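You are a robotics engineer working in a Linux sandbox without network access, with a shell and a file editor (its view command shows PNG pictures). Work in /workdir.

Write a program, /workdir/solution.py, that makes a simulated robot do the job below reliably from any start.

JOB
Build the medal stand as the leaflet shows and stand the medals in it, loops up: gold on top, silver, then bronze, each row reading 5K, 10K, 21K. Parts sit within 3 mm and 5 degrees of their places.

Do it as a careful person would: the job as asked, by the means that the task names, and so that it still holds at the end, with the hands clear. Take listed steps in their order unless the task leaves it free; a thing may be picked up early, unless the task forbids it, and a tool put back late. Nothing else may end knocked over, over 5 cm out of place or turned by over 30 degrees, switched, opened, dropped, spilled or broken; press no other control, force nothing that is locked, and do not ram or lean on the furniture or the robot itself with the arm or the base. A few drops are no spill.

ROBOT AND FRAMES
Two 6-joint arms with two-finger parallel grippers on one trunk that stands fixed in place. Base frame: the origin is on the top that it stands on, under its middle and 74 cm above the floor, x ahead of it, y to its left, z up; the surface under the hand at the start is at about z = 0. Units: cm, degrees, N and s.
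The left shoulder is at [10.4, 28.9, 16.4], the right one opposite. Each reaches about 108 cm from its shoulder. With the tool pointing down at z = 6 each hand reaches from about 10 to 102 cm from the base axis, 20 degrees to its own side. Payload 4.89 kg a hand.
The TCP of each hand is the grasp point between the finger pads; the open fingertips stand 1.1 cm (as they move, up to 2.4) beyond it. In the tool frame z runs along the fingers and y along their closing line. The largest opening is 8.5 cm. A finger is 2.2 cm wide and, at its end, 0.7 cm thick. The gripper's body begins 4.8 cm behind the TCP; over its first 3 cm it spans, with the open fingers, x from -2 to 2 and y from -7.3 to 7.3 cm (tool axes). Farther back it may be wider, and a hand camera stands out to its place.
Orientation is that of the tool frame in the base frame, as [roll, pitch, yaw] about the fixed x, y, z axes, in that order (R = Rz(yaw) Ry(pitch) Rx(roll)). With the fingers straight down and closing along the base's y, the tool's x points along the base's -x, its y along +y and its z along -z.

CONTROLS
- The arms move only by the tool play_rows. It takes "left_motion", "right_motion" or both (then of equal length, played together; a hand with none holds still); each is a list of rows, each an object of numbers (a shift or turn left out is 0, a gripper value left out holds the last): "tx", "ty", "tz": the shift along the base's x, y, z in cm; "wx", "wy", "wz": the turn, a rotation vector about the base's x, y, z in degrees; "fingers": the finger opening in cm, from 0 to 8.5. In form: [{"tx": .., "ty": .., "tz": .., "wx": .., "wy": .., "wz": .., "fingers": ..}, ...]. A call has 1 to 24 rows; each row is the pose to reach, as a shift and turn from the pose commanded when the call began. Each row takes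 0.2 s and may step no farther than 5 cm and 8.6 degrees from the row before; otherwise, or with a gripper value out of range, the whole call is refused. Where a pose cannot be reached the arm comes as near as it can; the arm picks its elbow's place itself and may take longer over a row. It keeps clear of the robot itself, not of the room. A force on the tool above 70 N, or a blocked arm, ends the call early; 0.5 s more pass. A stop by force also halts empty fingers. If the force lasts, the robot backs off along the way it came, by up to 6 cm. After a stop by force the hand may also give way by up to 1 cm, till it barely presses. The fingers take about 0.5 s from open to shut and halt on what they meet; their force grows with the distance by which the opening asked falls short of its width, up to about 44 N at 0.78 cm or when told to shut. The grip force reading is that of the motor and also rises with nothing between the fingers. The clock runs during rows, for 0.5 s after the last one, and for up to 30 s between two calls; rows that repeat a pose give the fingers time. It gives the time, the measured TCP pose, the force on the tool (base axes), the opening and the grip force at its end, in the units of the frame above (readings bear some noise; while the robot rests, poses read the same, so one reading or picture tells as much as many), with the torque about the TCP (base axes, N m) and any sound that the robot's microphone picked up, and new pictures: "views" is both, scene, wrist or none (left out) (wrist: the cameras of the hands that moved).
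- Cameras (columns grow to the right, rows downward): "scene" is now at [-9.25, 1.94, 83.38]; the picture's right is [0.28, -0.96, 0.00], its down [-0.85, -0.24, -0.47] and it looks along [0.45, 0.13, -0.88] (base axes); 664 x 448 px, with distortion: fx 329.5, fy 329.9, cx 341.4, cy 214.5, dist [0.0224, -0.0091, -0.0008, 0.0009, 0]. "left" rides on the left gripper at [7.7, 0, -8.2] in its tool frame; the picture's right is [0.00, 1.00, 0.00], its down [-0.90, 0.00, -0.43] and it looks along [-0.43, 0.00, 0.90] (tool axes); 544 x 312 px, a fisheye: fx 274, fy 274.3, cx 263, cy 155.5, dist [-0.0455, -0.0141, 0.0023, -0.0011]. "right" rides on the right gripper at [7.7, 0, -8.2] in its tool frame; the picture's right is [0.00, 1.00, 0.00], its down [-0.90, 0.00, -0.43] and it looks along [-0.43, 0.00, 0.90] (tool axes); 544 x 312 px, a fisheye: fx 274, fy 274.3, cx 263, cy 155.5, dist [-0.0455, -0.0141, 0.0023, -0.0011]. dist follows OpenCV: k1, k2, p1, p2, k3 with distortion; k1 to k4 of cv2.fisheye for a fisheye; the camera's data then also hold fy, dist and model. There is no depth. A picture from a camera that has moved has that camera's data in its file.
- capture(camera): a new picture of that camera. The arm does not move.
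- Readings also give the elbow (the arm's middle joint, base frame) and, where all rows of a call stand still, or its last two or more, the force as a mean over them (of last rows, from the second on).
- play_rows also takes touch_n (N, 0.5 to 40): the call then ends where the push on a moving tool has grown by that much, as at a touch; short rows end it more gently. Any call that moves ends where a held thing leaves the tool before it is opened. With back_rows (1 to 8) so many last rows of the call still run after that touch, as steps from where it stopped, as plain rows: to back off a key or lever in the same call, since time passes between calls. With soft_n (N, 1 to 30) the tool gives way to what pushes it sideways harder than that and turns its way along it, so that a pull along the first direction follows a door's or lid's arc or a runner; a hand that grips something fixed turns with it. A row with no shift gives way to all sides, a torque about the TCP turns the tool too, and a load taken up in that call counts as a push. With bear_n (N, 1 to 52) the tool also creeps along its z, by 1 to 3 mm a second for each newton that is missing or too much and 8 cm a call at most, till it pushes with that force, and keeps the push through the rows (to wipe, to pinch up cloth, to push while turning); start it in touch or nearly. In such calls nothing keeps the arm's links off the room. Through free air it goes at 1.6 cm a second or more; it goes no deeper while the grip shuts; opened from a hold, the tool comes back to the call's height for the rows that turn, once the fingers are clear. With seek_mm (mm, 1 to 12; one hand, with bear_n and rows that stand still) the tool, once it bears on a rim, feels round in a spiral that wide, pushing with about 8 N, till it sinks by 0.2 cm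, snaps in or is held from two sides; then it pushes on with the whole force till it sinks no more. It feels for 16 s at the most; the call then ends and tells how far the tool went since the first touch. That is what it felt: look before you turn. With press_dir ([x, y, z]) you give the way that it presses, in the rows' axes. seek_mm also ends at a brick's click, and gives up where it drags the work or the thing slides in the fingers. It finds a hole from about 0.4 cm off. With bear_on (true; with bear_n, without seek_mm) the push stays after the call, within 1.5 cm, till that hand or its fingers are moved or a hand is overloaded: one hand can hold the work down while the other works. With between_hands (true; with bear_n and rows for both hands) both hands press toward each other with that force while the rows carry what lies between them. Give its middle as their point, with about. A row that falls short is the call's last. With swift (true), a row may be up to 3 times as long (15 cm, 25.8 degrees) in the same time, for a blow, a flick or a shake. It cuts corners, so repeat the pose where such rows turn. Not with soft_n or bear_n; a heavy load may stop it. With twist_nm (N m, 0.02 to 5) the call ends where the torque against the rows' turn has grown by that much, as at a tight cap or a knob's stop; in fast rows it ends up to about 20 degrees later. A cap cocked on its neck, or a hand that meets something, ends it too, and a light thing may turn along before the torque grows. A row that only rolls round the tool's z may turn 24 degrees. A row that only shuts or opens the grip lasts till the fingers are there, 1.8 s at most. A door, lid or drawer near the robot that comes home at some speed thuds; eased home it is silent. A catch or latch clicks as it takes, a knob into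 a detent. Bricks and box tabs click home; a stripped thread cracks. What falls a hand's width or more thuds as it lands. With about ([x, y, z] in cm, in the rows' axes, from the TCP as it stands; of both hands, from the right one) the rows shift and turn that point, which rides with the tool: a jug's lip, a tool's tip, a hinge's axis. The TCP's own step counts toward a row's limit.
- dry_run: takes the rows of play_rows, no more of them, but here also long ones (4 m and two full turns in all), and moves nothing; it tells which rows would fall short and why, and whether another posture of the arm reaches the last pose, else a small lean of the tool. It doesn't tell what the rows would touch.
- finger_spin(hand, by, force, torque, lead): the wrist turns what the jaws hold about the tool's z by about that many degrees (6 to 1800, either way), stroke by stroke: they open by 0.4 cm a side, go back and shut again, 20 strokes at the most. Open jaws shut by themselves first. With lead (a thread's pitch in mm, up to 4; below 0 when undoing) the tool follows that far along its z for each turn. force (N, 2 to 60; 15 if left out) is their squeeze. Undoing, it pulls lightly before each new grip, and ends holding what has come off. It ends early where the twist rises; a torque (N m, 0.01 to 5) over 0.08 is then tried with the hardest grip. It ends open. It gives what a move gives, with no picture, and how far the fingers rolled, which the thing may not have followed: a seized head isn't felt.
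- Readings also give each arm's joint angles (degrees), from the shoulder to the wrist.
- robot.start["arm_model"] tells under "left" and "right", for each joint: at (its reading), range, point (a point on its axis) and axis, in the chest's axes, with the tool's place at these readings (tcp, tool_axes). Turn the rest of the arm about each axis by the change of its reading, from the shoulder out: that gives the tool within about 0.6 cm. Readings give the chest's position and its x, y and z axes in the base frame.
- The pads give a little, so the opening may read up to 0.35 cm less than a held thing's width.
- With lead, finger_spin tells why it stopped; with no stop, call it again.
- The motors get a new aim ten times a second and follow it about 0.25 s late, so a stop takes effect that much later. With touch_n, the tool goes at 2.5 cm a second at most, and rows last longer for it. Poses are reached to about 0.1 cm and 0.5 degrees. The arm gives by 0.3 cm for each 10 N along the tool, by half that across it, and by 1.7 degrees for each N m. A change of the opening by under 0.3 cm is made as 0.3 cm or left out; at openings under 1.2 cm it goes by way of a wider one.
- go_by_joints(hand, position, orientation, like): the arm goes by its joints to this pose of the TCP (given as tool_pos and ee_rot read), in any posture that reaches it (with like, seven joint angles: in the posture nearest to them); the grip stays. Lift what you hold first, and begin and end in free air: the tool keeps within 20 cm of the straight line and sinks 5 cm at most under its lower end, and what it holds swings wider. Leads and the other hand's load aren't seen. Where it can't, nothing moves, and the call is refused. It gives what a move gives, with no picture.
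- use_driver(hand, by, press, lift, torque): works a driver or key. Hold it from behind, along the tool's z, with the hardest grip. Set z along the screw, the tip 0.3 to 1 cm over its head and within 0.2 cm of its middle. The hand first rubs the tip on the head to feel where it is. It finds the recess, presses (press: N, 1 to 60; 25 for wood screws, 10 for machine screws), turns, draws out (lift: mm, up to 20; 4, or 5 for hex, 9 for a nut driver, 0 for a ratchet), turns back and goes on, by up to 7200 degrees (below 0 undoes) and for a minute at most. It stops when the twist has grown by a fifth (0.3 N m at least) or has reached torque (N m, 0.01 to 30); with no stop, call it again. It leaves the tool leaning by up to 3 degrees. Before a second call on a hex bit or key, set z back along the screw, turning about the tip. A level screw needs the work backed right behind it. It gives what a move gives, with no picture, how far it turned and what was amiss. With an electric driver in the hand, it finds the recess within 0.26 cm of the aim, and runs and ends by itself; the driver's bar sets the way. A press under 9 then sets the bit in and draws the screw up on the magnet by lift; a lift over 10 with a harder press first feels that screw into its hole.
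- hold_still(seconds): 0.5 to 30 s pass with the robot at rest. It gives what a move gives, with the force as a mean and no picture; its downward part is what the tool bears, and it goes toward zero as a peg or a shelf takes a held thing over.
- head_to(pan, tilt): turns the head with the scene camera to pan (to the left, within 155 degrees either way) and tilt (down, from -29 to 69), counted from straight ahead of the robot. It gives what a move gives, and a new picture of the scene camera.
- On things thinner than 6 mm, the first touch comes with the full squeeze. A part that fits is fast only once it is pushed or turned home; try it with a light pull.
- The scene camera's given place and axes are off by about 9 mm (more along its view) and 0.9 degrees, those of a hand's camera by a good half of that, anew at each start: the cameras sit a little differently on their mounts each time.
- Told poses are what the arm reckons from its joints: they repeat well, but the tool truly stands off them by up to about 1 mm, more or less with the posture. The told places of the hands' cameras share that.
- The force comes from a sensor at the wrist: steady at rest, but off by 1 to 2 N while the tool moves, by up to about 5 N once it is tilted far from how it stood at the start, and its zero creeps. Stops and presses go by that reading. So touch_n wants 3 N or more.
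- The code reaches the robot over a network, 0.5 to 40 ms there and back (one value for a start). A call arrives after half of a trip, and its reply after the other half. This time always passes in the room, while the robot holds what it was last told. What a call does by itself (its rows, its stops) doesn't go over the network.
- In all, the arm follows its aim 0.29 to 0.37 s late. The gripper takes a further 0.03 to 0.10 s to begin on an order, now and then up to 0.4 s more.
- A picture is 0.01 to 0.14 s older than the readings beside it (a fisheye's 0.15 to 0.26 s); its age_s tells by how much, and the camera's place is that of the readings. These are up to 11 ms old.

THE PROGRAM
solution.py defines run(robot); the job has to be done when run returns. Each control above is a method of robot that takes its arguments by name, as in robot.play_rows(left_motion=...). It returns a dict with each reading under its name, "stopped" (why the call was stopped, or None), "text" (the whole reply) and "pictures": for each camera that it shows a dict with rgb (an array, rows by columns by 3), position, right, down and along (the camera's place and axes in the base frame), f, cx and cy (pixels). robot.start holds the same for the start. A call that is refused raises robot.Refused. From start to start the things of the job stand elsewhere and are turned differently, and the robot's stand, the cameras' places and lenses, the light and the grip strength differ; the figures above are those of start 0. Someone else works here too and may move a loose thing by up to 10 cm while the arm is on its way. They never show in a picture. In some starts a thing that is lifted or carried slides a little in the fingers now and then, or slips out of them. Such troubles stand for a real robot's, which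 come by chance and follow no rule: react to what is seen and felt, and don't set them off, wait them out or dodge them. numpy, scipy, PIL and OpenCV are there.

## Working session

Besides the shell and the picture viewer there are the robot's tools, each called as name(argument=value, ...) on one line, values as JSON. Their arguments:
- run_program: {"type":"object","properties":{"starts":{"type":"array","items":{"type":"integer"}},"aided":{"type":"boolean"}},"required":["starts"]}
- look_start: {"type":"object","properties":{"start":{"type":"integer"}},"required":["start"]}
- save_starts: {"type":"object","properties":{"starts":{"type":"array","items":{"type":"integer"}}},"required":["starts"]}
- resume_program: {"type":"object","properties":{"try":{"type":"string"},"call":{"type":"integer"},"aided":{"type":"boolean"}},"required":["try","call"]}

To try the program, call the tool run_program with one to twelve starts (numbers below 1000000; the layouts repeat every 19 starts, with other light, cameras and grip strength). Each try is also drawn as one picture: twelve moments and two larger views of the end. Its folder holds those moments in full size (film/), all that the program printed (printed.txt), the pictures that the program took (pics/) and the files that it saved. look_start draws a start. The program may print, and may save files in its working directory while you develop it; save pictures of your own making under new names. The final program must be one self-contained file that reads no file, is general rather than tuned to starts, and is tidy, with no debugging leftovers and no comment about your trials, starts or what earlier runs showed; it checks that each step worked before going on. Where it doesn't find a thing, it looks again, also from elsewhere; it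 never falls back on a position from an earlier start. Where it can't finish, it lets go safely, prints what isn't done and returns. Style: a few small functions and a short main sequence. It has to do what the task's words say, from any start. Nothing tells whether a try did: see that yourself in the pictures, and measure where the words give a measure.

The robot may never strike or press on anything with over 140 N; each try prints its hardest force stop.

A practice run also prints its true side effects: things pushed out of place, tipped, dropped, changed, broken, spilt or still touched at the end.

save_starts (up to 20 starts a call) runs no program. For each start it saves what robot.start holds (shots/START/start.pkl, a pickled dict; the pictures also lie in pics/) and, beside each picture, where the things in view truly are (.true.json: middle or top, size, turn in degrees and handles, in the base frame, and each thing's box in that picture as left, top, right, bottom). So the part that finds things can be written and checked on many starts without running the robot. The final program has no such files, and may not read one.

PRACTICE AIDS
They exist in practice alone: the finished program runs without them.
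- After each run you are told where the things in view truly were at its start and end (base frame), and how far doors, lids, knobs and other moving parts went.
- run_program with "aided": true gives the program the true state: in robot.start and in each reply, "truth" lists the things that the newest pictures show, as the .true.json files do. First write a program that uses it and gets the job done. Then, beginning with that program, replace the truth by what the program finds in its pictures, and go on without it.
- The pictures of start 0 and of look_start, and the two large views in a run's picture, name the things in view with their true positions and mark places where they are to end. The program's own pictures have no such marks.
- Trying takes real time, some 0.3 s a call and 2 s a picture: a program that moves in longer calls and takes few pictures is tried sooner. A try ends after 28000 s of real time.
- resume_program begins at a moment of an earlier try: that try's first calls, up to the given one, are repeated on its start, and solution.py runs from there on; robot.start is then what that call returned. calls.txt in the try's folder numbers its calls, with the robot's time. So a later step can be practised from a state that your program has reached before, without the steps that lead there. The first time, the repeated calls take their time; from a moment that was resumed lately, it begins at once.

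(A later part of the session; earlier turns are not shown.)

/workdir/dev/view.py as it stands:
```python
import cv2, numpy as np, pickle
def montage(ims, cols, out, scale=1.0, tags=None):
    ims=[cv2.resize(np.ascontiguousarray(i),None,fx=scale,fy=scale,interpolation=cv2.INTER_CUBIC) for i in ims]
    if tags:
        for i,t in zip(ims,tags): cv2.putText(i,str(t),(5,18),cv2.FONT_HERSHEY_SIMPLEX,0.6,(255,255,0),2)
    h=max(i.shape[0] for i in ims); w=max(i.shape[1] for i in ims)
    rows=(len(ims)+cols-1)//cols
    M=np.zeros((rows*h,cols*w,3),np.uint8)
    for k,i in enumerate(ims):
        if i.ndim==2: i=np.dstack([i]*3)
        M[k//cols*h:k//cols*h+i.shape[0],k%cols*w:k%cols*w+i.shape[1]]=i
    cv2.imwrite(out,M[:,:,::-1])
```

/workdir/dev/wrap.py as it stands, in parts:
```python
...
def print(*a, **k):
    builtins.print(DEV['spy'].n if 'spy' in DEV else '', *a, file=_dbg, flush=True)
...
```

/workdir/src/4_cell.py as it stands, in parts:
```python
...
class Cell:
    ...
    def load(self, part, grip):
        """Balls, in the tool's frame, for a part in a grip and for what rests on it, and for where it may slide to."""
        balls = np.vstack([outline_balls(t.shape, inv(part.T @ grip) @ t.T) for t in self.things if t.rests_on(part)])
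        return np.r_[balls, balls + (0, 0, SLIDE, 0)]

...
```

```bash
cd /workdir && cat dev/plan.py | head -80; cat dev/mk.sh; cat dev/final.sh; ls dev; cat dev/off.py
```

```text
exec(open('/workdir/dev/off.py').read())
import json
def setup(st):
    start=pickle.load(open(f'/workdir/shots/{st}/start.pkl','rb'))
    tr=json.load(open(glob.glob(f'/workdir/shots/{st}/pics/*scene*.true.json')[0])); tr=tr if isinstance(tr,list) else tr['things']
    cell,kit=Cell(Fake(start)),Kit()
    base,srack,sides,rails,mrack,plate,medals=truth_things(tr)
    kit.base.place,kit.side_rack.place,kit.medal_rack.place=base.T,srack.T,mrack.T
    if len(rails)<3: rails.append(Thing('',RAIL,flat(30,48,0,0)))
    for a,b in zip(kit.rails,rails): a.place=b.T
    for t,n in zip(kit.medals,['silver 10K','gold 5K','bronze 21K','gold 10K','bronze 5K','silver 21K','bronze 10K','gold 21K','silver 5K']): t.name,t.shape=n+' medal',MEDALS[n.split()[1]]
    front=max(np.r_[apply(base.T,[(x,y,0) for x in(-14.5,14.5) for y in (-10,10)]),apply(mrack.T,[(x,y,0) for x in(-10,10) for y in (-10,10)])][:,0])
    cell.walls[1]=max(69,base.T[1,3]+70); cell.things=kit.all+[Thing('leaflet',LEAFLET,flat(front+4,base.T[1,3]-5,0,0))]
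    for a in cell.arms: a.width=1.6; a.T=a.body(PARKED+(a.inward*90,0,0,0,0,0))[0]; a.parked=a.balls()
    return cell,kit
if __name__=='__main__':
  for st in eval(sys.argv[1]):
    cell,kit=setup(st); out=[]; t0=time.time(); steps=leaflet_steps(kit)
    def bring(cell,part,seat):
        w=next(ways(cell,part,seat),None)
        out.append(('*' if not seat.holder else '')+(f"{w[0].name[0]}{w[1].cost:.1f}"+(f"h{max(T[2,3] for T in w[3]):.0f}" if w[3] else 'HAND') if w else 'NONE'))
        if w: cell.active=w[0]
        part.put(seat.at(0),seat.holder); return True
    check=lambda *a:None
    build(cell,kit,steps)
    print(st,*out,f'{time.time()-t0:.0f}s',flush=True)
#!/bin/bash
cd /workdir; cat src/[1-8]*.py dev/wrap.py dev/$1.py > solution.py; python3 -c "import ast;ast.parse(open('solution.py').read())"
#!/bin/bash
cd /workdir; cat src/[1-8]*.py | grep -v '#D$' > ${1:-solution.py}; python3 -c "import ast;ast.parse(open('${1:-solution.py}').read())"
an_dry.py
an_dry2.py
b1.pkl
cam.py
drops.py
dry2.pkl
e1.py
e10.py
e11.py
e12.py
e2.py
e3.py
e4.py
e5.py
e6.py
e7.py
e8.py
e9.py
ev.py
final.sh
fix2.pkl
kin.py
lib0.py
logs.py
m1.py
meas.py
meas2.py
meas3.py
mk.sh
mkcases.py
off.py
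ortho_scene.py
p1.py
p2.py
peek.py
plan.py
plan2.py
show.py
sm.py
sub.py
t1.py
t10.py
t11.py
t12.py
t13.py
t14.py
t15.py
t16.py
t17.py
t18.py
t19.py
t2.py
t20.py
t21.py
t22.py
t23.py
t24.py
t25.py
t26.py
t27.py
t28.py
t29.py
t3.py
t30.py
t31.py
t32.py
t33.py
t4.py
t40.py
t41.py
t42.py
t43.py
t44.py
t45.py
t46.py
t47.py
t48.py
t49.py
t5.py
t50.py
t51.py
t52.py
t53.py
t54.py
t55.py
t56.py
t57.py
t58.py
t59.py
t6.py
t60.py
t61.py
t62.py
t63.py
t64.py
t65.py
t7.py
t8.py
t9.py
takes.py
tilts.py
view.py
wrap.py
wraplines.py
import glob,pickle,sys,time,os
sys.path.insert(0,'/workdir/dev')
for f in sorted(glob.glob('/workdir/src/[1-8]*.py')): exec(compile(open(f).read(),f,'exec'))
from view import montage
np.set_printoptions(precision=3,suppress=True,linewidth=170)
class Fake:
    Refused=Exception
    def __init__(s,start): s.start=start
    def dry_run(s,**k): return dict(text='every row is in reach')
def load(run):
    from logs import read_log
    L=read_log(run)
    cell=Cell(Fake(L['start'])); shots=[]
    for s in L['shots']:
        for a in cell.arms: a.T,a.width=s['arms'][a.name]
        arm=[a for a in cell.arms if a.name==s['arm']][0]
        sh=Shot(s['pic'],arm,cell.other(arm)); sh.log=s; shots.append(sh)
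    return L,cell,shots
def truth_T(t):
    n=t['name']; x,y,_=t['centre']; z=t['foot_top_z'][0]
    return flat(x,y,z,t['yaw']+(90 if 'side' in n and 'sided' not in n else 0))
def shape_of(n):
    for k,v in (('base',BASE),('stepped',SIDE),('rail',RAIL),('title',PLATE),('round',MEDALS['5K']),('six',MEDALS['10K']),('square',MEDALS['21K'])):
        if k in n: return v
def overlay(shot,things,scale=2,only=None):
    im=cv2.resize((255*(shot.lens['rgb']/255.)**0.7).astype(np.uint8),None,fx=scale,fy=scale,interpolation=cv2.INTER_CUBIC)
    for t in only or things:
        e=placed_edges(t,shot.edges_of(t,things))
        if len(e):
            for p in shot.project(e[:,:3]): cv2.circle(im,tuple(np.round((p+0.5)*scale-0.5).astype(int)),1,(0,255,0),-1)
    return im
def err(T,U):
    D=inv(U)@T; return np.r_[D[:3,3],turn_of(D)]
def shp(n):
    for k,v in (('base',BASE),('side rack',SIDE_RACK),('medal rack',MEDAL_RACK),('side',SIDE),('rail',RAIL),('title',PLATE),('leaflet',LEAFLET),*MEDALS.items()):
        if k in n: return v
_src=open('/workdir/dev/e5.py').read(); exec(_src[_src.index('def truth_things'):_src.index('def run')])
SURVEYS=sorted(glob.glob('/workdir/runs/008_*'))+['/workdir/runs/006_start1','/workdir/runs/006_start3']
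def scene_of(shot):
    "things of a logged shot, with holders"
    raw=shot.log['things']; things=[Thing(n,shp(n) or LEAFLET,T.copy()) for n,T,h in raw]
    arms={'left':None,'right':None}
    for t,(n,T,h) in zip(things,raw):
        if h in arms: t.held=True
        elif h:
            c=[u for u in things if u.name==h]
            t.put(T,min(c,key=lambda u:norm((inv(u.T)@T)[1:3,3]-(0,1.3))))
    shot.arm.mount=shot.log['mount'].copy()
    return things
def terr(t,truth):
    c=apply(t.T,(0,0,t.shape.height/2)); u=min(truth,key=lambda u:norm(np.array(u['centre'])-c)); return (c-u['centre'])@t.T[:3,:3]
def kit_of(cell,shot):
    "a kit with the logged state of a shot"
    kit=Kit(); raw=shot.log['things']; used=set()
    order=[kit.base,None,kit.side_rack,*kit.sides,kit.medal_rack,kit.plate,*kit.medals,*kit.rails]
    names=[r[0] for r in raw]; things=[]
    pools={'base':[kit.base],'side rack':[kit.side_rack],'side':list(kit.sides),'medal rack':[kit.medal_rack],'title plate':[kit.plate],'rail':list(kit.rails)}
    med=list(kit.medals)
    for n,T,h in raw:
        if n=='leaflet': t=Thing('leaflet',LEAFLET,T)
        elif n=='medal': t=med.pop(0)
        elif 'K medal' in n: t=med.pop(0); t.name,t.shape=n,MEDALS[n.split()[1]]
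        else: t=pools[n].pop(0)
        t.place,t.holder=T.copy(),None; things.append(t)
    for t,(n,T,h) in zip(things,raw):
        if h in('left','right'): t.put(T,[a for a in cell.arms if a.name==h][0])
        elif h:
            c=[u for u in things if u.name==h]
            t.put(T,min(c,key=lambda u:norm((inv(u.T)@T)[1:3,3]-(0,1.3))))
    cell.things=things; cell.walls[1]=max(69,kit.base.T[1,3]+70)
    return kit
def at_shot(run,n):
    L,cell,shots=load(run); shot=[s for s in shots if s.log['n']<=n][-1]
    for a in cell.arms: a.T,a.width=shot.log['arms'][a.name]
    for a in cell.arms: a.parked=a.balls() if a is not shot.arm else a.body(PARKED+(a.inward*90,0,0,0,0,0))[1]
    cell.active=shot.arm; shot.arm.mount=shot.log['mount'].copy()
    return L,cell,kit_of(cell,shot),shot
def why(self, arm, joints, load=NOTHING, partner=None, part=None, low=False):
    joints=np.reshape(joints,(-1,6))
    bad=~((joints>=JOINT_LOW)&(joints<=JOINT_HIGH))
    if bad.any(): return 'lim%s'%np.flatnonzero(bad.any(0))
    partner=self.other(arm).parked if partner is None else partner; out=[]
    for i,q in enumerate(joints):
        T,near,fore,hand=arm.body(q); ld=moved_balls(T,load); links=np.r_[near[4:],fore]; b=np.vstack([links,hand]+([] if low else [ld])); boxes=self.boxes(part,arm)
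        for k,v in dict(reach=(q[2]-17)/10,selfhand=ball_gap(hand,near)-1+.7*low,selfload=ball_gap(ld,near)-1+.7*low,partner=ball_gap(np.r_[b,ld],partner)-1,mast=ball_gap(np.r_[b,ld],MAST_BALLS)-1,box=box_gap(b,boxes)+1,linkbox=box_gap(links,boxes),wall=(self.walls-b[:,:2]-b[:,3:]).min()).items(): out.append((v,k,i))
    v,k,i=min(out); return '%s%.1f@%d/%d'%(k,v,i,len(joints))
def trace():
    _c=Cell.clearance
    def c(self,*a,**k):
        print(('L:' if k.get('low') else '')+why(self,*a,**k),end=' '); return _c(self,*a,**k)
    Cell.clearance=c; return _c
```

```bash
cd /workdir && cat > /tmp/a.py <<'E'
import pickle,glob,os,json,numpy as np
np.set_printoptions(precision=1,suppress=True,linewidth=170)
S=sorted(int(s) for s in os.listdir('shots') if os.path.exists(f'shots/{s}/start.pkl'))
by={}
for s in S:
    d=pickle.load(open(f'shots/{s}/start.pkl','rb'))
    tr=json.load(open(glob.glob(f'shots/{s}/pics/*scene*.true.json')[0])); tr=tr if isinstance(tr,list) else tr['things']
    b=[t for t in tr if 'base' in t['name']]
    b=(b[0]['centre'][:2]+[b[0]['yaw']]) if b else [np.nan]*3
    by.setdefault(s%19,[]).append(np.r_[d['left_tool_pos'],d['right_tool_pos'],b,np.add(d['arm_model']['left']['point'][0],d['chest position'])])
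    r=np.abs(np.r_[d['left_ee_rot'],d['right_ee_rot']])
    if np.abs(r-[180,0,180]*2).max()>2: print('ROT',s,r)
for k in sorted(by):
    a=np.array(by[k]); print(k,len(a),'min',np.nanmin(a,0),'\n     max',np.nanmax(a,0))
E
python3 /tmp/a.py
```

```text
0 5 min [ 48.8  26.9  27.4  54.5 -13.5  31.3  25.   13.2   6.    6.   42.   16.4] 
     max [59.8 46.9 32.6 55.8 -6.3 34.6 25.  13.2  6.   6.  42.  16.4]
1 6 min [37.4 46.6 26.3 38.5  1.8 25.7 15.3 17.2  0.   6.  42.  16.4] 
     max [51.2 63.9 33.6 47.4  7.9 33.  15.3 17.2  0.   6.  42.  16.4]
2 4 min [ 50.6  19.9  31.5  50.  -33.5  25.5  25.8  10.5 -85.    6.   42.   16.4] 
     max [ 57.8  28.5  35.2  62.3 -20.7  30.5  25.8  10.5 -85.    6.   42.   16.4]
3 5 min [  38.3   -6.5   26.    14.7  -81.6   26.9   30.6   -7.  -179.     6.    42.    16.4] 
     max [  60.6   -0.3   32.7   17.5  -79.1   32.1   30.6   -7.  -179.     6.    42.    16.4]
4 5 min [ 47.4   2.9  30.1  54.3 -54.5  28.5  32.4   2.4 174.    6.   42.   16.4] 
     max [ 55.7  12.4  34.5  62.3 -40.8  32.3  32.4   2.4 174.    6.   42.   16.4]
5 6 min [ 51.2  35.   24.3  54.7 -12.5  24.9  18.8  17.1  -4.    6.   42.   16.4] 
     max [65.  53.3 35.2 55.9 -3.6 31.9 18.8 17.1 -4.   6.  42.  16.4]
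6 6 min [ 47.3  -3.7  24.8  47.  -60.5  25.5  22.4  -3.2  10.    6.   42.   16.4] 
     max [ 65.4   8.8  30.9  55.4 -43.2  33.   22.4  -3.2  10.    6.   42.   16.4]
7 6 min [  49.4   24.3   25.7   52.9  -19.8   28.3   25.3    8.7 -172.     6.    42.    16.4] 
     max [  69.    44.7   33.3   62.5  -13.7   34.5   25.3    8.7 -172.     6.    42.    16.4]
8 6 min [  47.4    3.    24.3   48.   -58.2   26.8   32.2    3.1 -174.     6.    42.    16.4] 
     max [  63.     9.6   32.9   62.1  -46.    33.3   32.2    3.1 -174.     6.    42.    16.4]
9 5 min [ 38.7  -3.5  27.4  39.6 -55.8  25.7  22.9  -6.2  -6.    6.   42.   16.4] 
     max [ 62.1   4.2  34.8  50.1 -42.9  33.6  22.9  -6.2  -6.    6.   42.   16.4]
10 5 min [ 49.8  17.   25.8  52.9 -30.3  25.8  28.9  10.3  17.    6.   42.   16.4] 
     max [ 65.6  30.1  33.7  63.1 -18.7  31.9  28.9  10.3  17.    6.   42.   16.4]
11 5 min [ 50.6  16.2  25.3  49.2 -27.1  25.4  35.8   8.  -92.    6.   42.   16.4] 
     max [ 60.6  26.1  32.3  60.5 -23.   34.9  35.8   8.  -92.    6.   42.   16.4]
12 5 min [ 52.7  17.6  25.7  52.5 -33.8  24.7  32.7  10.3 -92.    6.   42.   16.4] 
     max [ 66.9  29.7  33.2  66.8 -19.6  33.9  32.7  10.3 -92.    6.   42.   16.4]
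13 5 min [ 49.1  19.   26.4  51.6 -28.5  24.5  34.5  12.    6.    6.   42.   16.4] 
     max [ 62.3  30.5  34.7  58.  -17.4  34.5  34.5  12.    6.    6.   42.   16.4]
14 5 min [ 50.6  24.2  30.4  51.8 -21.6  25.3  29.2  13.9  -1.    6.   42.   16.4] 
     max [ 66.4  35.1  35.1  61.9 -12.1  29.7  29.2  13.9  -1.    6.   42.   16.4]
15 5 min [ 38.6  -9.6  24.5  14.3 -81.2  26.   28.9  -5.9 -83.    6.   42.   16.4] 
     max [ 56.1  -1.4  32.4  17.1 -78.8  34.2  28.9  -5.9 -83.    6.   42.   16.4]
16 5 min [ 38.8  -3.   27.5  38.4 -53.7  25.5  34.2  -1.3 171.    6.   42.   16.4] 
     max [ 55.9   4.6  34.5  48.3 -46.3  31.5  34.2  -1.3 171.    6.   42.   16.4]
17 5 min [ 38.5  -5.7  27.2  14.9 -81.5  24.7  33.8  -8.8  91.    6.   42.   16.4] 
     max [ 56.   -2.9  34.8  17.4 -79.2  34.8  33.8  -8.8  91.    6.   42.   16.4]
18 5 min [ 47.5   0.3  27.1  35.8 -72.4  26.2  34.9  -2.7 100.    6.   42.   16.4] 
     max [ 60.1   9.4  32.9  57.7 -41.6  34.2  34.9  -2.7 100.    6.   42.   16.4]
```

```bash
cd /workdir && cat src/7_handle.py
```

```text
# ---------------------------------------------------------------- choosing grips

HOVER, LIFT, SNUG, SLANT = 7, 3, 0.25, 5


class Grip:
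    """A tool pose in a part's frame, from where the fingertips are; the width that it holds; how awkward it is."""

    def __init__(self, tips, width, cost):
        self.T, self.width, self.cost = tips @ flat(0, 0, -fingertips(width)), width, cost
        self.opening = width + (0.8 if 2 < width < 3 else 1.2)

    def balls(self):
        return moved_balls(self.T, np.r_[finger_balls(self.width), finger_balls(self.opening), HAND_BALLS])


def face_grips(shape):
    tilts = 0, 12, -12, 24, -24, 36, -36
    for (i, (x, z, angle)), tilt, flip in itertools.product(enumerate(shape.holds), tilts, (0, 180)):
        rise = 1.1 * abs(np.sin(np.radians(tilt)))
        tips = pose((x, 0, z), angle * Y) @ flat(0, 0, rise, flip) @ pose(turn=tilt * Y) @ DOWN
        yield Grip(tips, shape.thickness, abs(tilt) / 30 + 0.5 * (i > 0))


def on_corner(tilt):
    """From a spot on a surface to the fingertips that stand on it with this tilt."""
    return pose(turn=tilt * Y) @ flat(1.1 * np.sign(tilt), 0)


def rim_grips(shape):
    tilts, depth = (0,) if shape is SIDE else (0, 25, -25, 50, -50), min(shape.thickness / 2, 0.8)
    for (x, z, angle, width), face, tilt, flip in itertools.product(shape.pinches, (90, -90), tilts, (90, -90)):
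        tips = pose((x, 0, z), -angle * Y) @ pose(turn=face * X) @ flat(0, 0, depth, flip) @ on_corner(tilt)
        yield Grip(tips, width, 0.5 + abs(tilt) / 25 + abs(x) / 8)


def backed(T, distance=HOVER):
    return T @ flat(0, 0, -distance)


def room_at(cell, arm, part, T, grip, *others):
    """The room that an arm has to hold a part at this pose or the others, and to come and go."""
    tool = T @ grip.T
    poses = [tool, backed(tool), raised(tool, HOVER)] + [other @ grip.T for other in others]
    room = -1 if tool[2, 2] > -0.3 else cell.clearance(arm, [arm.joints(P) for P in poses], part=part)
    if room > 0:
        stages = (0, grip.width), (0, grip.opening), (1.5, grip.opening), (3, grip.opening)
        fingers = np.vstack([moved_balls(backed(tool, back), np.r_[finger_balls(opening), link_balls(opening)])
                             for back, opening in stages])
        caution = 0.3 * part.fallen * min(2, cell.failures[part, arm] + cell.failures[part, cell.other(arm)])
        boxes = [(middle, half + caution * (X + Y)) for middle, half in cell.boxes(part)]
        room = min(room, 1 + 5 * box_gap(fingers, boxes), 3 + 6 * (fingers[:, 2] - fingers[:, 3]).min())
    return min(room, 1.5)


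def picks(cell, part):
    """The arms and grips with which a part can be taken up, and their room."""
    found = [(room_at(cell, arm, part, part.T, grip), arm, grip) for arm in cell.arms
             for grip in (*face_grips(part.shape), *rim_grips(part.shape))]
    return best_first((room - grip.cost - cell.doubt(part, arm), arm, grip, room)
                      for room, arm, grip in found if room > 0)


def landings(cell, part, seat, options):
    """Those of some arms and grips that can put a part in a seat, each with the way round that it goes in."""
    yaws = (0,) if any(t.holder is part for t in cell.things) else seat.yaws
    found = [(min(room, room_at(cell, arm, part, seat.at(yaw), grip, entry(part, seat.at(yaw)))), arm, grip, yaw)
             for arm, grip, room in options for yaw in yaws if grip.width == part.shape.thickness]
    return best_first((room - grip.cost - cell.doubt(part, arm) + 0.3 * (arm is cell.active) - yaw / 900,
                       arm, grip, yaw) for room, arm, grip, yaw in found if room > 0)


def hover(seat, yaw, grip):
    return raised(seat.at(yaw) @ grip, seat.depth + 3)


def entry(part, T):
    """The pose in which a part enters its seat: a side dips its tall end, a little short of the slot's end."""
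    end = part.shape.length / 2
    return T @ flat(end - 0.4, 0) @ pose(turn=SLANT * Y) @ flat(-end, 0) if part.shape is SIDE else T


def carry(cell, arm, part, grip, start, goal):
    """The route by which an arm would carry a part in a grip."""
    return cell.route(arm, start, goal, cell.load(part, grip), part=part)


def direct_ways(cell, part, seat):
    """Arms, grips and ways round by which one hand can take a part to a seat, with the poses on the way."""
    for arm, grip, yaw in landings(cell, part, seat, picks(cell, part))[:12]:
        route = carry(cell, arm, part, grip.T, raised(part.T @ grip.T, LIFT), hover(seat, yaw, grip.T))
        if route:
            going_in = [T @ grip.T for T in (entry(part, seat.at(yaw)), raised(seat.at(yaw), -0.6))]
            yield arm, grip, yaw, thinned(route[0], 18) + going_in


def second_grips(cell, giver, part, grip, seat):
    """The grips by which the other hand could take a part over and seat it, with the way round."""
    free = [(cell.other(giver), second, 1.5) for second in face_grips(part.shape)
            if ball_gap(second.balls(), grip.balls()) > 0.2]
    return landings(cell, part, seat, free)[:8]


def meetings(cell, giver, part, grip, seat):
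    """Poses in the air where the other hand can take a part over, with its grip and the way round for the seat."""
    for taker, second, yaw in second_grips(cell, giver, part, grip, seat):
        between, level, found = grip.T[:3, 2] + second.T[:3, 2] + 1e-6, pose(-hub(part.shape)), []
        axis = np.cross(between, -Z)
        level = pose(turn=axis / norm(axis) * np.degrees(np.arctan2(norm(axis), -between[2]))) @ level
        for x, y, z, spin in itertools.product((32, 46), (-18, 0, 18), (22, 34), range(0, 360, 20)):
            T = flat(x, y, z, spin) @ level
            giving, taking = ([arm.joints(P) for P in (T @ G, backed(T @ G))]
                              for arm, G in ((giver, grip.T), (taker, second.T)))
            room = cell.clearance(giver, giving, cell.load(part, grip.T), part=part)
            if room > 0.5:
                room = min(room,
                           cell.clearance(taker, taking, partner=np.vstack(giver.body(giving[0])[1:]), part=part), 3)
                found.append((room - np.abs(np.array([giving[0], taking[0]])[:, 3:5]).max() / 30 - z / 20, T, room))
        for T, room in best_first(found)[:4]:
            if room > 0.5 and carry(cell, taker, part, second.T, T @ second.T, hover(seat, yaw, second.T)):
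                yield T, second, yaw


def ways(cell, part, seat):
    """The direct ways; then, with no way round as yet, those by both hands, or any that gets a fallen part out."""
    yield from direct_ways(cell, part, seat)
    firsts = ((giver, grip) for giver, grip, _ in picks(cell, part) if second_grips(cell, giver, part, grip, seat))
    for giver, grip in itertools.islice(firsts, 12):
        if any(carry(cell, giver, part, grip.T, raised(part.T @ grip.T, LIFT), T @ grip.T)
               for T, _, _ in meetings(cell, giver, part, grip, seat)):
            yield giver, grip, None, []
    if part.fallen:
        yield from ((arm, grip, None, []) for arm, grip, _ in picks(cell, part)[:6])


def free_spots(cell, part, attitude=np.eye(4)):
    """Seats on the bare table with room for a part in some attitude, those in the middle of it first."""
    boxes, found = cell.boxes(part), []
    attitude = raised(attitude, -apply(attitude, part.shape.edges[:, :3])[:, 2].min())
    for x, y, yaw in itertools.product(range(16, 57, 5), cell.walls[1] - np.arange(20, 121, 5), range(0, 180, 30)):
        T = flat(x, y, 0, yaw) @ attitude
        balls = outline_balls(part.shape, T)
        from_arms = min(norm(balls[:, :2] - arm.foot[:2], axis=1).min() for arm in cell.arms)
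        is_handy = balls[:, 0].min() > 10 and balls[:, 0].max() < 62 and from_arms > 16
        if is_handy and box_gap(balls, boxes) > (2 if part.shape is RAIL else 6):
            found.append((-norm((x - 35, y)), Seat(None, T)))
    return [seat for seat, in best_first(found)]


# ---------------------------------------------------------------- handling parts

def grasp(arm, part, grip, is_there=lambda: True):
    """Lowers the hovering hand round a part and shuts it if the part is still there, or comes back empty."""
    goal, on_rim = part.T @ grip.T, grip.width != part.shape.thickness
    stretch = fingertips(grip.width) - fingertips(grip.opening)
    stopped = arm.move(backed(goal, 1.5), step=1, rest=0, touch_n=6) or \
        arm.move(backed(goal, -(stretch + 0.6) * on_rim), step=0.15 if on_rim else 0.4, touch_n=4)
    short = -(inv(goal) @ arm.T)[2, 3]
    if short < 0.6 and is_there():
        if on_rim:
            arm.move(backed(goal, short + stretch - 0.03 if stopped else -0.4), rest=1)
        arm.play([arm.T] * 2, grip.width - 1 if on_rim else 0)
    print(' take', round(short, 2), arm.width)  #D
    if abs(arm.width - grip.width) > 0.27 + grip.width / 30:
        arm.play([arm.T] * 2, grip.opening)
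        arm.move(backed(arm.T), step=1.5)
        raise Astray('the fingers did not get hold of it')
    off = inv(goal) @ arm.T
    part.place, part.holder = inv(grip.T @ flat(off[0, 3], 0, off[2, 3])), arm
    part.fallen, arm.gripped = False, arm.width


def let_go(arm, opening):
    arm.gripped = 0
    arm.play([arm.T] * 2, opening)
    arm.move(backed(arm.T), step=1.5, rest=0)


def reach(cell, part, options):
    """Brings a hand over a part by the first of these ways that is open."""
    for arm, grip, yaw, onward in options:
        cell.use(arm)
        if cell.go(arm, backed(part.T @ grip.T), grip.opening) and arm.can_play([part.T @ grip.T] + onward):
            return arm, grip, yaw


def try_taking(cell, part, seat, sure):
    """Takes up a part in a way that leads to a seat, if there is one; unless sure of its place, it looks first."""
    def is_there():
        return part.fallen or look_at(cell, cell.shoot(arm), part) or sure
    way = reach(cell, part, ways(cell, part, seat))
    if way:
        arm, grip, yaw = way
        print(part.name, arm.name, turn_of(grip.T @ DOWN).round(), grip.width, yaw)  #D
        if not is_there():
            raise Astray('it is not there')
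        grasp(arm, part, grip, lambda: part.holder or is_there())
        arm.move(raised(arm.T, LIFT), step=0.6, rest=0)
    return way


def take_up(cell, part, seat):
    """Takes up a part, following it if it was moved; returns the way to the seat, if there is one."""
    sure = part.fallen
    with contextlib.suppress(Astray):
        for _ in range(4):
            with contextlib.suppress(Astray):
                return try_taking(cell, part, seat, sure)
            cell.failures[part, cell.active] += 1
            if sure:
                break
            sure = not find_moved(cell, part.root)
    part.lose()
    raise Astray(f'the {part.name} is not where it was')


def hand_over(cell, giver, part, grip, seat):
    """Passes a part to the other hand; returns that arm, its grip and the way round for the seat."""
    taker = cell.other(giver)
    for T, second, yaw in itertools.islice(meetings(cell, giver, part, grip, seat), 10):
        cell.park(taker)
        if cell.go(giver, T @ grip.T):
            before = part.place  #D
            fit(part, [cell.shoot(giver)], cell.things, (0.1, 0.1, 0.1, 4, 4, 4))
            print(' in hand', (inv(before) @ part.place)[:3, 3].round(2), turn_of(inv(before) @ part.place).round(1), T[:3, 3].round(), turn_of(second.T @ DOWN).round())  #D
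            if cell.go(taker, backed(part.T @ second.T), second.opening) and taker.can_play([part.T @ second.T]):
                grasp(taker, part, second)
                let_go(giver, grip.opening)
                cell.use(taker)
                return taker, second, yaw
    raise Astray('the hands could not meet')


def feel(arm, part, T, rim):
    """Lowers the held part from above a rim toward a pose; tells how far above that pose it touches."""
    goal = T @ inv(part.place)
    below = rim + 0.4 - (arm.T - goal)[2, 3]
    if below > -0.5:
        arm.play(line(arm.T, raised(arm.T, max(below, 0.2)), 0.7) + [raised(goal, rim + 0.4)] * 2)
    elif arm.move(raised(goal, rim + 0.6), step=0.4, touch_n=5):
        return (arm.T - goal)[2, 3]
    if not arm.move(raised(goal, -0.6), step=0.12, rest=1, touch_n=3.5):
        raise Astray('there is nothing under it')
    return (arm.T - goal)[2, 3]


def feel_round(arm, part, T, depth, nudges, snug):
    """Feels the held part into a slot near a pose, allowing for a slide in the fingers; tells whether it went in."""
    heights = {(0, 0): feel(arm, part, T, depth)}
    if heights[0, 0] > snug:
        slid = feel(arm, part, T @ flat(0.45, 0.45), heights[0, 0] + depth) - depth
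        print(' slid', round(slid, 2))  #D
        if apply(part.T, part.shape.corners)[:, 2].max() - slid < apply(arm.T, fingertips(arm.width) * Z)[2]:
            raise Astray('something is in the way')
        if slid > 0.15:
            part.put(raised(part.T, -slid), arm)
            heights = {(0, 0): feel(arm, part, T, depth)}
    best = (0, 0)
    while heights[best] > snug and len(heights) < min(len(nudges), 9):
        nudge = min((n for n in nudges if n not in heights), key=lambda n: norm(np.subtract(n, best)) + 0.1 * norm(n))
        heights[nudge] = feel(arm, part, T @ flat(*nudge), depth)
        if heights[nudge] < max(snug, heights[best] - 0.25):
            best = nudge
    print(' insert', {k: round(float(v), 2) for k, v in heights.items()})  #D
    if heights[best] > snug and feel(arm, part, T @ flat(*best), depth) > snug:
        arm.play([arm.T] * 3, bear_n=8, seek_mm=7, press_dir=[0, 0, -1])
        print(' seek', (inv(T) @ part.T)[:3, 3].round(2))  #D
    return -0.7 < (part.T - T)[2, 3] <= snug


NUDGES = [(x * 0.12, y * 0.12) for y in (0, -1, 1, -2, 2) for x in (0, -1, 1, -2, 2)]


def grip_lower(arm, part, distance):
    """Takes a new hold, lower down, on a part that stands."""
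    T = part.T
    arm.play([arm.T] * 2, arm.width + 0.6)
    arm.move(raised(arm.T, -distance), step=0.4, touch_n=4)
    arm.play([arm.T] * 2, 0)
    part.put(T, arm)


def hook_in(arm, side, T, depth):
    """Dips a side's tall end into its slot, slides it to the slot's end and lays the side down.

    If the short end stays on the rim, the side turns in the fingers, and the hand has to turn further.
    """
    as_taken, corner = side.place, flat(side.shape.length / 2, 0)
    if not feel_round(arm, side, entry(side, T), depth, NUDGES[::5], 0.65):
        return False
    side.put(raised(side.T, (T - side.T @ corner)[2, 3]), arm)
    slid = (arm.T @ as_taken - side.T)[2, 3]
    if slid > 0.8:
        grip_lower(arm, side, slid)
    level = (T @ inv(side.place))[2, 3]
    for slant in (SLANT, 4, 4):
        arm.move(raised(arm.T, 0.3), rest=0)
        arm.move(pose(T[:3, 0]) @ arm.T, step=0.1, rest=1, touch_n=4)
        hinge, pushed = flat(*(side.T @ corner)[:2, 3], T[2, 3], yaw_of(T)), pose(0.18 * T[:3, 0]) @ arm.T
        above = hinge @ pose(turn=-slant * Y) @ inv(hinge) @ pushed
        arm.play([pushed] + line(pushed, above, 0.15, 0.8) + line(above, raised(above, -0.9), 0.12), touch_n=12)
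        print(' hook', True, *(inv(T @ corner) @ hinge)[:2, 3].round(2), round(arm.T[2, 3] - level, 2), turn_of(inv(T) @ side.T).round(1))  #D
        if arm.T[2, 3] < level + 0.18:
            return True
    return False


def insert(arm, part, T, depth):
    """Lowers the held part into its slot, or onto the table; tells whether it went in."""
    if not depth:
        return arm.move(raised(T @ inv(part.place), -2), step=0.3, touch_n=4)
    return hook_in(arm, part, T, depth) if part.shape is SIDE else feel_round(arm, part, T, depth, NUDGES, SNUG)


def put(cell, arm, part, opening, seat, yaw):
    """Carries the held part to its seat, following that if it was moved, and leaves it there."""
    sure = not seat.holder
    for _ in range(4):
        try:
            if not cell.go(arm, hover(seat, yaw, inv(part.place))):
                break
            is_there = seat.holder and look_at(cell, cell.shoot(arm), seat.holder) or sure
            if is_there and insert(arm, part, seat.at(yaw), seat.depth):
                part.put(seat.at(0), seat.holder)
                return let_go(arm, opening)
        except Astray:
            pass
        arm.move(raised(arm.T, 4), step=0.8)
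        if sure:
            break
        sure = not find_moved(cell, seat.holder.root)
    cell.failures[part, arm] += 1
    raise Astray(f'the {part.name} did not go in')


def bring(cell, part, seat):
    """Moves a part to a seat; tells whether there was a way."""
    way = take_up(cell, part, seat)
    if way:
        arm, grip, yaw = way if way[2] is not None else hand_over(cell, way[0], part, way[1], seat)
        put(cell, arm, part, grip.opening, seat, yaw)
    return bool(way)


def better_places(cell, part):
    """Poses that a lying part can be slid to, and at which a hand has room to take it."""
    T, rim = part.T, moved_balls(raised(part.T, 0.4), part.shape.edges[:, :4] * (1, 1, 1, 0))
    for distance, bearing in itertools.product((3, 6, 10, 15), range(0, 360, 15)):
        shift = distance * flat(0, 0, 0, bearing)[:3, 0]
        if all(box_gap(moved_balls(pose(shift * share), rim), cell.boxes(part)) > 0 for share in (0.25, 0.5, 0.75, 1)):
            part.place = pose(shift) @ T
            count, part.place = len(picks(cell, part)), T
            if count:
                yield min(count, 8) - distance, pose(shift) @ T


def drag(cell, part):
    """Draws a lying part into the open with the fingertips on it; tells whether there was a way."""
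    if abs(part.T[2, 1]) < 0.8 and part.shape is not RAIL:
        return False
    top = part.middle + part.shape.thickness / 2 * Z
    presses = [Grip(inv(part.T) @ flat(*top, yaw) @ DOWN @ on_corner(tilt), 0, abs(tilt) / 40)
               for yaw in range(0, 360, 30) for tilt in (0, 25, -25, 45, -45)]
    for T, in best_first(itertools.islice(better_places(cell, part), 8)):
        found = [(room_at(cell, arm, part, part.T, press, T), arm, press) for arm in cell.arms for press in presses]
        way = reach(cell, part, best_first((room - press.cost, arm, press, 0, [T @ press.T])
                                           for room, arm, press in found if room > 0))
        if way:
            arm, press, _ = way
            if arm.move(backed(part.T @ press.T, -1), step=0.4, touch_n=4):
                arm.move(pose((T - part.T)[:3, 3]) @ arm.T, step=0.55, rest=1, bear_n=5, press_dir=[0, 0, -1])
            arm.move(backed(arm.T), step=1.5)
            part.place = T
            return True
    return False


def free_hand(cell, arm):
    """Lays down what a hand still holds; from then on it counts as fallen."""
    part, holds, arm.gripped = cell.held(arm), arm.width > arm.gripped - 0.25, 0
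    if part and holds:
        cell.use(arm)
        grip = inv(part.place)
        roll = -90 * np.sign(grip[1, 2]) if abs(grip[1, 2]) > 0.5 else 180 * (grip[2, 2] > 0)
        spots = (spot.at(yaw) @ grip for spot in free_spots(cell, part, pose(turn=roll * X))[:60:3]
                 for yaw in spot.yaws)
        any(cell.go(arm, raised(T, 3)) for T in spots)
        arm.move(raised(arm.T, -arm.T[2, 3]), step=0.5, touch_n=5)
        part.lose()
        let_go(arm, min(arm.width + 1.5, 8.5))
    elif part:
        part.lose()
        arm.move(raised(arm.T, max(0, 24 - arm.T[2, 3])), 1.2)
```

```bash
cd /workdir && cat src/1_shapes.py; cat dev/sub.py; cat dev/wrap.py; cat dev/m1.py
```

```text
"""Builds the medal stand as its leaflet shows and stands the medals in it.

Things are found by colour in the hand cameras' pictures and measured by fitting their edges.
Units are cm and degrees; poses are 4 x 4 matrices in the base frame.
"""
import collections
import contextlib
import functools
import itertools

import cv2
import numpy as np
from numpy.linalg import inv, norm
from scipy.ndimage import map_coordinates
from scipy.optimize import linear_sum_assignment
from scipy.spatial.transform import Rotation

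X, Y, Z = np.eye(3)
RANDOM = np.random.default_rng(0)


class Trouble(Exception):
    """A step did not work."""


class Astray(Trouble):
    """Something is not where it was thought to be."""


class Slipped(Trouble):
    """A part has left the fingers."""


# ---------------------------------------------------------------- poses

def pose(shift=(0, 0, 0), turn=(0, 0, 0)):
    """The pose with this shift and this rotation vector."""
    T = np.eye(4)
    T[:3, :3], T[:3, 3] = cv2.Rodrigues(np.radians(np.asarray(turn, float)))[0], shift
    return T


def flat(x, y, z=0.0, yaw=0.0):
    return pose((x, y, z), yaw * Z)


def raised(T, height):
    return pose(height * Z) @ T


def apply(T, points):
    return np.asarray(points) @ T[:3, :3].T + T[:3, 3]


def apply_each(poses, points):
    return points @ poses[:, :3, :3].transpose(0, 2, 1) + poses[:, None, :3, 3]


def turn_of(T):
    return Rotation.from_matrix(T[:3, :3]).as_rotvec(degrees=True)


def yaw_of(T):
    return np.degrees(np.arctan2(T[1, 0], T[0, 0]))


def line(A, B, step=3.5, angle=7.5):
    """Evenly spaced poses from A (left out) to B."""
    shift, turn = B[:3, 3] - A[:3, 3], turn_of(inv(A) @ B)
    count = max(1, int(np.ceil(max(norm(shift) / step, norm(turn) / angle))))
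    return [pose(shift * t) @ A @ pose(turn=turn * t) for t in np.arange(1, count + 1) / count]


DOWN = pose(turn=180 * Y)


# ---------------------------------------------------------------- the kit

def edge_points(a, b, face, other_face, spacing, is_slot=False):
    """Points along an edge: place, direction, both faces' normals (as long as the face is wide), slot flag."""
    count = max(1, int(norm(b - a) / spacing))
    return [[*(a + (b - a) * (i + 0.5) / count), *((b - a) / norm(b - a)), *face, *other_face, is_slot]
            for i in range(count)]


class Shape:
    """An outline in x and z (anticlockwise) drawn out along y, with slots (x, y, length, width, z) in its top.

    Boxes (x0, x1, z1) from the foot up stand for its bulk. Patches (colour, x, y, length, width, z, weight) tell how it
    looks from above. Holds (x, z, angle) are fingertip places on its faces, pinches (x, z, angle, width) on its rim.
    """

    def __init__(self, outline, thickness, boxes=None, slots=(), patches=(), colour=None, holds=(), pinches=()):
        corners = np.array([(x, 0, z) for x, z in outline], float)
        self.corners, self.thickness, self.patches, self.colour = corners, thickness, patches, colour
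        self.holds, self.pinches = holds, pinches
        self.length, self.height = np.ptp(corners[:, 0]), corners[:, 2].max()
        boxes = boxes or [(corners[:, 0].min(), corners[:, 0].max(), self.height)]
        self.boxes = [(flat((x0 + x1) / 2, 0, z1 / 2), np.array([x1 - x0, thickness, z1]) / 2) for x0, x1, z1 in boxes]
        edges, half, spacing = [], Y * thickness / 2, min(0.5, thickness / 2)
        for before, a, b in zip(np.roll(corners, 1, 0), corners, np.roll(corners, -1, 0)):
            wall, last_wall = np.cross(Y, b - a), np.cross(Y, a - before)
            for s in (-1, 1):
                edges += edge_points(a + s * half, b + s * half, 2 * s * Y, wall / norm(wall) * thickness, spacing)
            if np.cross(wall, last_wall)[1] > 0.45 * norm(wall) * norm(last_wall):
                edges += edge_points(a - half, a + half, wall, last_wall, spacing)
        for (x, y, length, width, z), s in itertools.product(slots, (-1, 1)):
            middle, along, across = np.array([x, y, z]), X * length / 2, Y * width / 2
            edges += edge_points(middle + s * across - along, middle + s * across + along, Z, -0.01 * s * Y, 0.5, True)
            edges += edge_points(middle + s * along - across, middle + s * along + across, Z, -0.01 * s * X, 0.25, True)
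        self.edges = np.array(edges)


def oblong(length, height):
    return [(-length / 2, 0), (length / 2, 0), (length / 2, height), (-length / 2, height)]


def skyline(steps):
    """The outline and the boxes of a row of blocks (x0, x1, height), given from right to left."""
    top = [corner for x0, x1, z in steps for corner in ((x1, z), (x0, z))]
    return dict(outline=[(steps[-1][0], 0), (steps[0][1], 0)] + top, boxes=steps)


def framed(colour, length, width, z, x=0, y=0):
    """Patches for an oblong of a colour that has other colours round it."""
    return [(colour, x, y, length, width, z, 1), (colour, x, y, length + 3, width + 3, z, -0.9)]


def arc(x, z, radius, angles):
    return [(x + radius * np.cos(a), z + radius * np.sin(a)) for a in np.radians(angles)]


def medal(right_half, top, pinches):
    """A medal from the right half of its outline, bottom to top, with its loop."""
    right_half = list(right_half) + [(1, top), (1, top + 0.7)]
    right_half = [p for p, q in zip(right_half, [(0, -1)] + right_half) if norm(np.subtract(p, q)) > 0.05]
    holds = [(0, top - 1.9, 0)] + [(*arc(0, top / 2, 1.3, [90 - angle])[0], angle)
                                   for angle in (0, -70, 70, -125, 125, 180)]
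    pinches = [(0, top / 2, angle, width) for angle, width in pinches] + [(0, top / 2 + 0.35, 90, top + 0.7)]
    return Shape(right_half + [(-x, z) for x, z in right_half[::-1]], 0.4, holds=holds, pinches=pinches)


BASE = Shape(oblong(29, 2), 20,
             slots=[(-11, 1.5, 1.35, 15.15, 2), (11, 1.5, 1.35, 15.15, 2), (0, -8.5, 11.15, 0.55, 2)],
             patches=framed('walnut', 29, 20, 2))
SIDE = Shape(thickness=1.2, colour='teak', holds=[(2.5, 5.2, 0), (4, 6.5, 0), (5, 2.5, 90), (0, 2.5, 180)],
             pinches=[(0, 3.2, 90, 6.4), (-5, 1.7, 90, 3.4)], **skyline([
    block for x, z in ((5, 10.1), (0, 7.1), (-5, 4.1))
    for block in ((x + 1.375, x + 2.5, z), (x - 1.375, x + 1.375, z - 0.7), (x - 2.5, x - 1.375, z))]))
RAIL = Shape([(-13, 0), (-11.675, 0), (-11.675, 0.7), (-10.325, 0.7), (-10.325, 0), (10.325, 0), (10.325, 0.7),
              (11.675, 0.7), (11.675, 0), (13, 0), (13, 2.8), (-13, 2.8)], 2.6,
             slots=[(x, 0, 4.85, 0.55, 2.8) for x in (-6.4, 0, 6.4)], patches=framed('oak', 26, 2.6, 2.8), colour='oak',
             holds=[(x, z, angle) for z, angle in ((1, 0), (1.8, 180)) for x in (0, -3.2, 3.2)],
             pinches=[(x, 1.4, 90, 2.8) for x in (-3.2, 3.2, -7, 7)])
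PLATE = Shape(oblong(11, 3.4), 0.4, colour='green',
              holds=[(x, 1.7, angle) for angle in (0, 180) for x in (0, -2.5, 2.5)],
              pinches=[(x, 1.7, 90, 3.4) for x in (-2.5, 2.5, -4, 4, 0)])
MEDALS = {'5K': medal(arc(0, 2.5, 2.5, np.linspace(-84, 66.4, 13)), 4.98, [(angle, 5) for angle in range(-30, 31, 15)]),
          '10K': medal([(1.4, 0), (2.8, 2.425), (1.4, 4.85)], 4.85, [(-30, 4.85), (30, 4.85), (0, 5.6)]),
          '21K': medal(arc(1.5, 0.8, 0.8, [-90, -68, -45, -22, 0]) + arc(1.5, 3.8, 0.8, [0, 22, 45, 68, 90]),
                       4.6, [(0, 4.6)])}
SIDE_RACK = Shape(oblong(17, 2), 9.8, slots=[(0, y, 15.2, 1.4, 2) for y in (-2.5, 2.5)],
                  patches=framed('grey', 17, 9.8, 2) + [
                      patch for x, y in itertools.product((0, 2.5, 5), (-2.5, 2.5))
                      for patch in framed('teak', 15 - 2 * x, 1.2, 4.2 + 1.2 * x, x, y)])
ROWS, COLUMNS = (-2.5, 2.5, 7.5), (-6.4, 0, 6.4)
MEDAL_RACK = Shape(thickness=20, **skyline([
    (8.7, 10, 0.6), (6.3, 8.7, 2.13), (3.7, 6.3, 0.6), (1.3, 3.7, 2.13), (-1.3, 1.3, 0.6), (-3.7, -1.3, 2.13),
    (-6.3, -3.7, 0.6), (-8.7, -6.3, 1.8), (-10, -8.7, 0.6)]),
    slots=[(-7.5, 0, 0.6, 11.2, 1.8)] + [(x, y, 0.6, 4.85, 2.13) for x in ROWS for y in COLUMNS],
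    patches=framed('grey', 20, 20, 2))
LEAFLET = Shape(thickness=42,
                **skyline([(x, x + 2 if x < 12 else 20, min(26.5, (x + 2) * 1.88)) for x in range(12, -1, -2)]),
                patches=[('print', 0.47 * up, y, 2.4, width, 0.88 * up, weight) for y, up, width, weight in (
                    (13.5, 22, 8, 1), (5.5, 22, 2, -0.5), (21, 22, 2, -0.5), (-13.7, 22, 8, 0.3), (0, 4.6, 8, 1),
                    (-13.7, 4.6, 11, 1), (-6.5, 4.6, 1.5, -1), (7, 4.6, 3, -1), (-21.5, 4.6, 2, -1))])


class Thing:
    """A shape somewhere: on the table, on a holder (a thing or an arm) with which it moves, or fallen anyhow."""

    def __init__(self, name, shape, place, holder=None):
        self.name, self.shape, self.place, self.holder = name, shape, place, holder
        self.fallen = self.waits = False
        self.home = holder and Seat(holder, place, holder.shape.height - place[2, 3])

    @property
    def T(self):
        return self.holder.T @ self.place if self.holder else self.place

    def put(self, T, holder):
        self.place, self.holder = inv(holder.T) @ T if holder else T, holder

    def lose(self):
        self.place, self.holder, self.fallen = self.T, None, True

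    @property
    def root(self):
        return self.holder.root if isinstance(self.holder, Thing) else self

    @property
    def middle(self):
        return apply(self.T, self.shape.height / 2 * Z)

    def rests_on(self, other):
        if isinstance(self.holder, Thing):
            return self is other or self.holder.rests_on(other)
        return other is not None and other in (self, self.holder)

    def boxes(self, margin=0.0):
        T = self.T
        return [(T @ middle, half + margin) for middle, half in self.shape.boxes]


class Seat:
    """A place for a part on a holder (or on the table), how deep it goes in there, and the ways round that will do."""

    def __init__(self, holder, place, depth=0.0, yaws=(0, 180)):
        self.holder, self.place, self.depth, self.yaws = holder, place, depth, yaws

    def at(self, yaw):
        return (self.holder.T if self.holder else np.eye(4)) @ self.place @ flat(0, 0, 0, yaw)


UNSEEN = flat(0, 0, -100)


class Kit:
    """The things of the job, with the parts in their racks; where they are on the table has yet to be seen."""

    def __init__(self):
        self.base = Thing('base', BASE, UNSEEN)
        self.rails = [Thing('rail', RAIL, UNSEEN) for _ in range(3)]
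        self.side_rack, self.medal_rack = Thing('side rack', SIDE_RACK, UNSEEN), Thing('medal rack', MEDAL_RACK, UNSEEN)
        self.sides = [Thing('side', SIDE, flat(0, y, 1), self.side_rack) for y in (2.5, -2.5)]
        self.plate = Thing('title plate', PLATE, flat(-7.5, 0, 0.6, -90), self.medal_rack)
        self.medals = [Thing('medal', MEDALS['5K'], flat(x, y, 0.6, -90), self.medal_rack)
                       for x in ROWS for y in COLUMNS]
        self.all = [self.base, self.side_rack, self.medal_rack, self.plate, *self.rails, *self.sides, *self.medals]
def sub(f,a,b):
    f=[p for p in __import__('glob').glob(f'/workdir/src/{f}_*.py')][0] if isinstance(f,int) else f
    s=open(f).read(); assert s.count(a)==1,(f,a,s.count(a)); open(f,'w').write(s.replace(a,b))
def between(f,a,b,new):
    f=[p for p in __import__('glob').glob(f'/workdir/src/{f}_*.py')][0]
    s=open(f).read(); i=s.index(a); j=s.index(b,i+1) if b else len(s); open(f,'w').write(s[:i]+new+s[j:])


import pickle, traceback, time, builtins
_dbg = open('dbg.txt', 'w')
np.set_printoptions(suppress=True, linewidth=200)
def print(*a, **k):
    builtins.print(DEV['spy'].n if 'spy' in DEV else '', *a, file=_dbg, flush=True)
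DEV = dict(shots=[], events=[], truth=None)
class Spy:
    def __init__(s, robot):
        s.r, s.start, s.Refused, s.n = robot, robot.start, robot.Refused, 0
        DEV['truth'] = robot.start.get('truth'); DEV['spy'] = s; s.last = robot.start
    def __getattr__(s, name):
        def call(**kw):
            out = getattr(s.r, name)(**kw); s.n += 1
            if name != 'dry_run':
                if 'clock' in out: s.last = out
                if out.get('truth') is not None and out.get('pictures'): DEV['truth'] = out['truth']
                DEV['events'].append((s.n, name, {k: (v[-1], len(v)) if 'motion' in k else v for k, v in kw.items()}, out['text']))
            return out
        return call
_shoot = Cell.shoot
def shoot(self, arm):
    shot = _shoot(self, arm)
    import sys
    DEV['shots'].append(dict(n=DEV['spy'].n, by=sys._getframe(1).f_code.co_name, pic=shot.lens, arm=arm.name, mount=arm.mount.copy(), truth=DEV['truth'],
                             arms={a.name: (a.T.copy(), a.width) for a in self.arms},
                             tag=DEV.get('tag'), things=[(t.name, t.T.copy(), getattr(t.holder, 'name', None)) for t in self.things]))
    return shot
Cell.shoot = shoot
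def dump():
    DEV['start'] = {k: v for k, v in DEV['spy'].start.items() if k != 'pictures'}
    pics = [cv2.imencode('.png', s['pic']['rgb'])[1] for s in DEV['shots']]
    for i in range(0, len(pics), 80): pickle.dump(pics[i:i + 80], open('rgb%02d.pkl' % (i // 80), 'wb'))
    for s in DEV['shots']: s['pic'] = dict(s['pic'], rgb=None)
    pickle.dump({k: v for k, v in DEV.items() if k != 'spy'}, open('log.pkl', 'wb'))

def truth_of(part):
    key = {'5K': 'round', '10K': 'six sided', '21K': 'square'}
    w = part.name.split()
    name = f'{key[w[1]]} {w[0]} medal' if 'K' in part.name else part.name
    return [t for t in DEV['truth'] or [] if name in t['name'] and ('sided' in t['name']) == ('sided' in name)]

_run = run
def run(robot):
    try:
        _run(Spy(robot))
    except Exception:
        print(traceback.format_exc())
    finally:
        dump()
```

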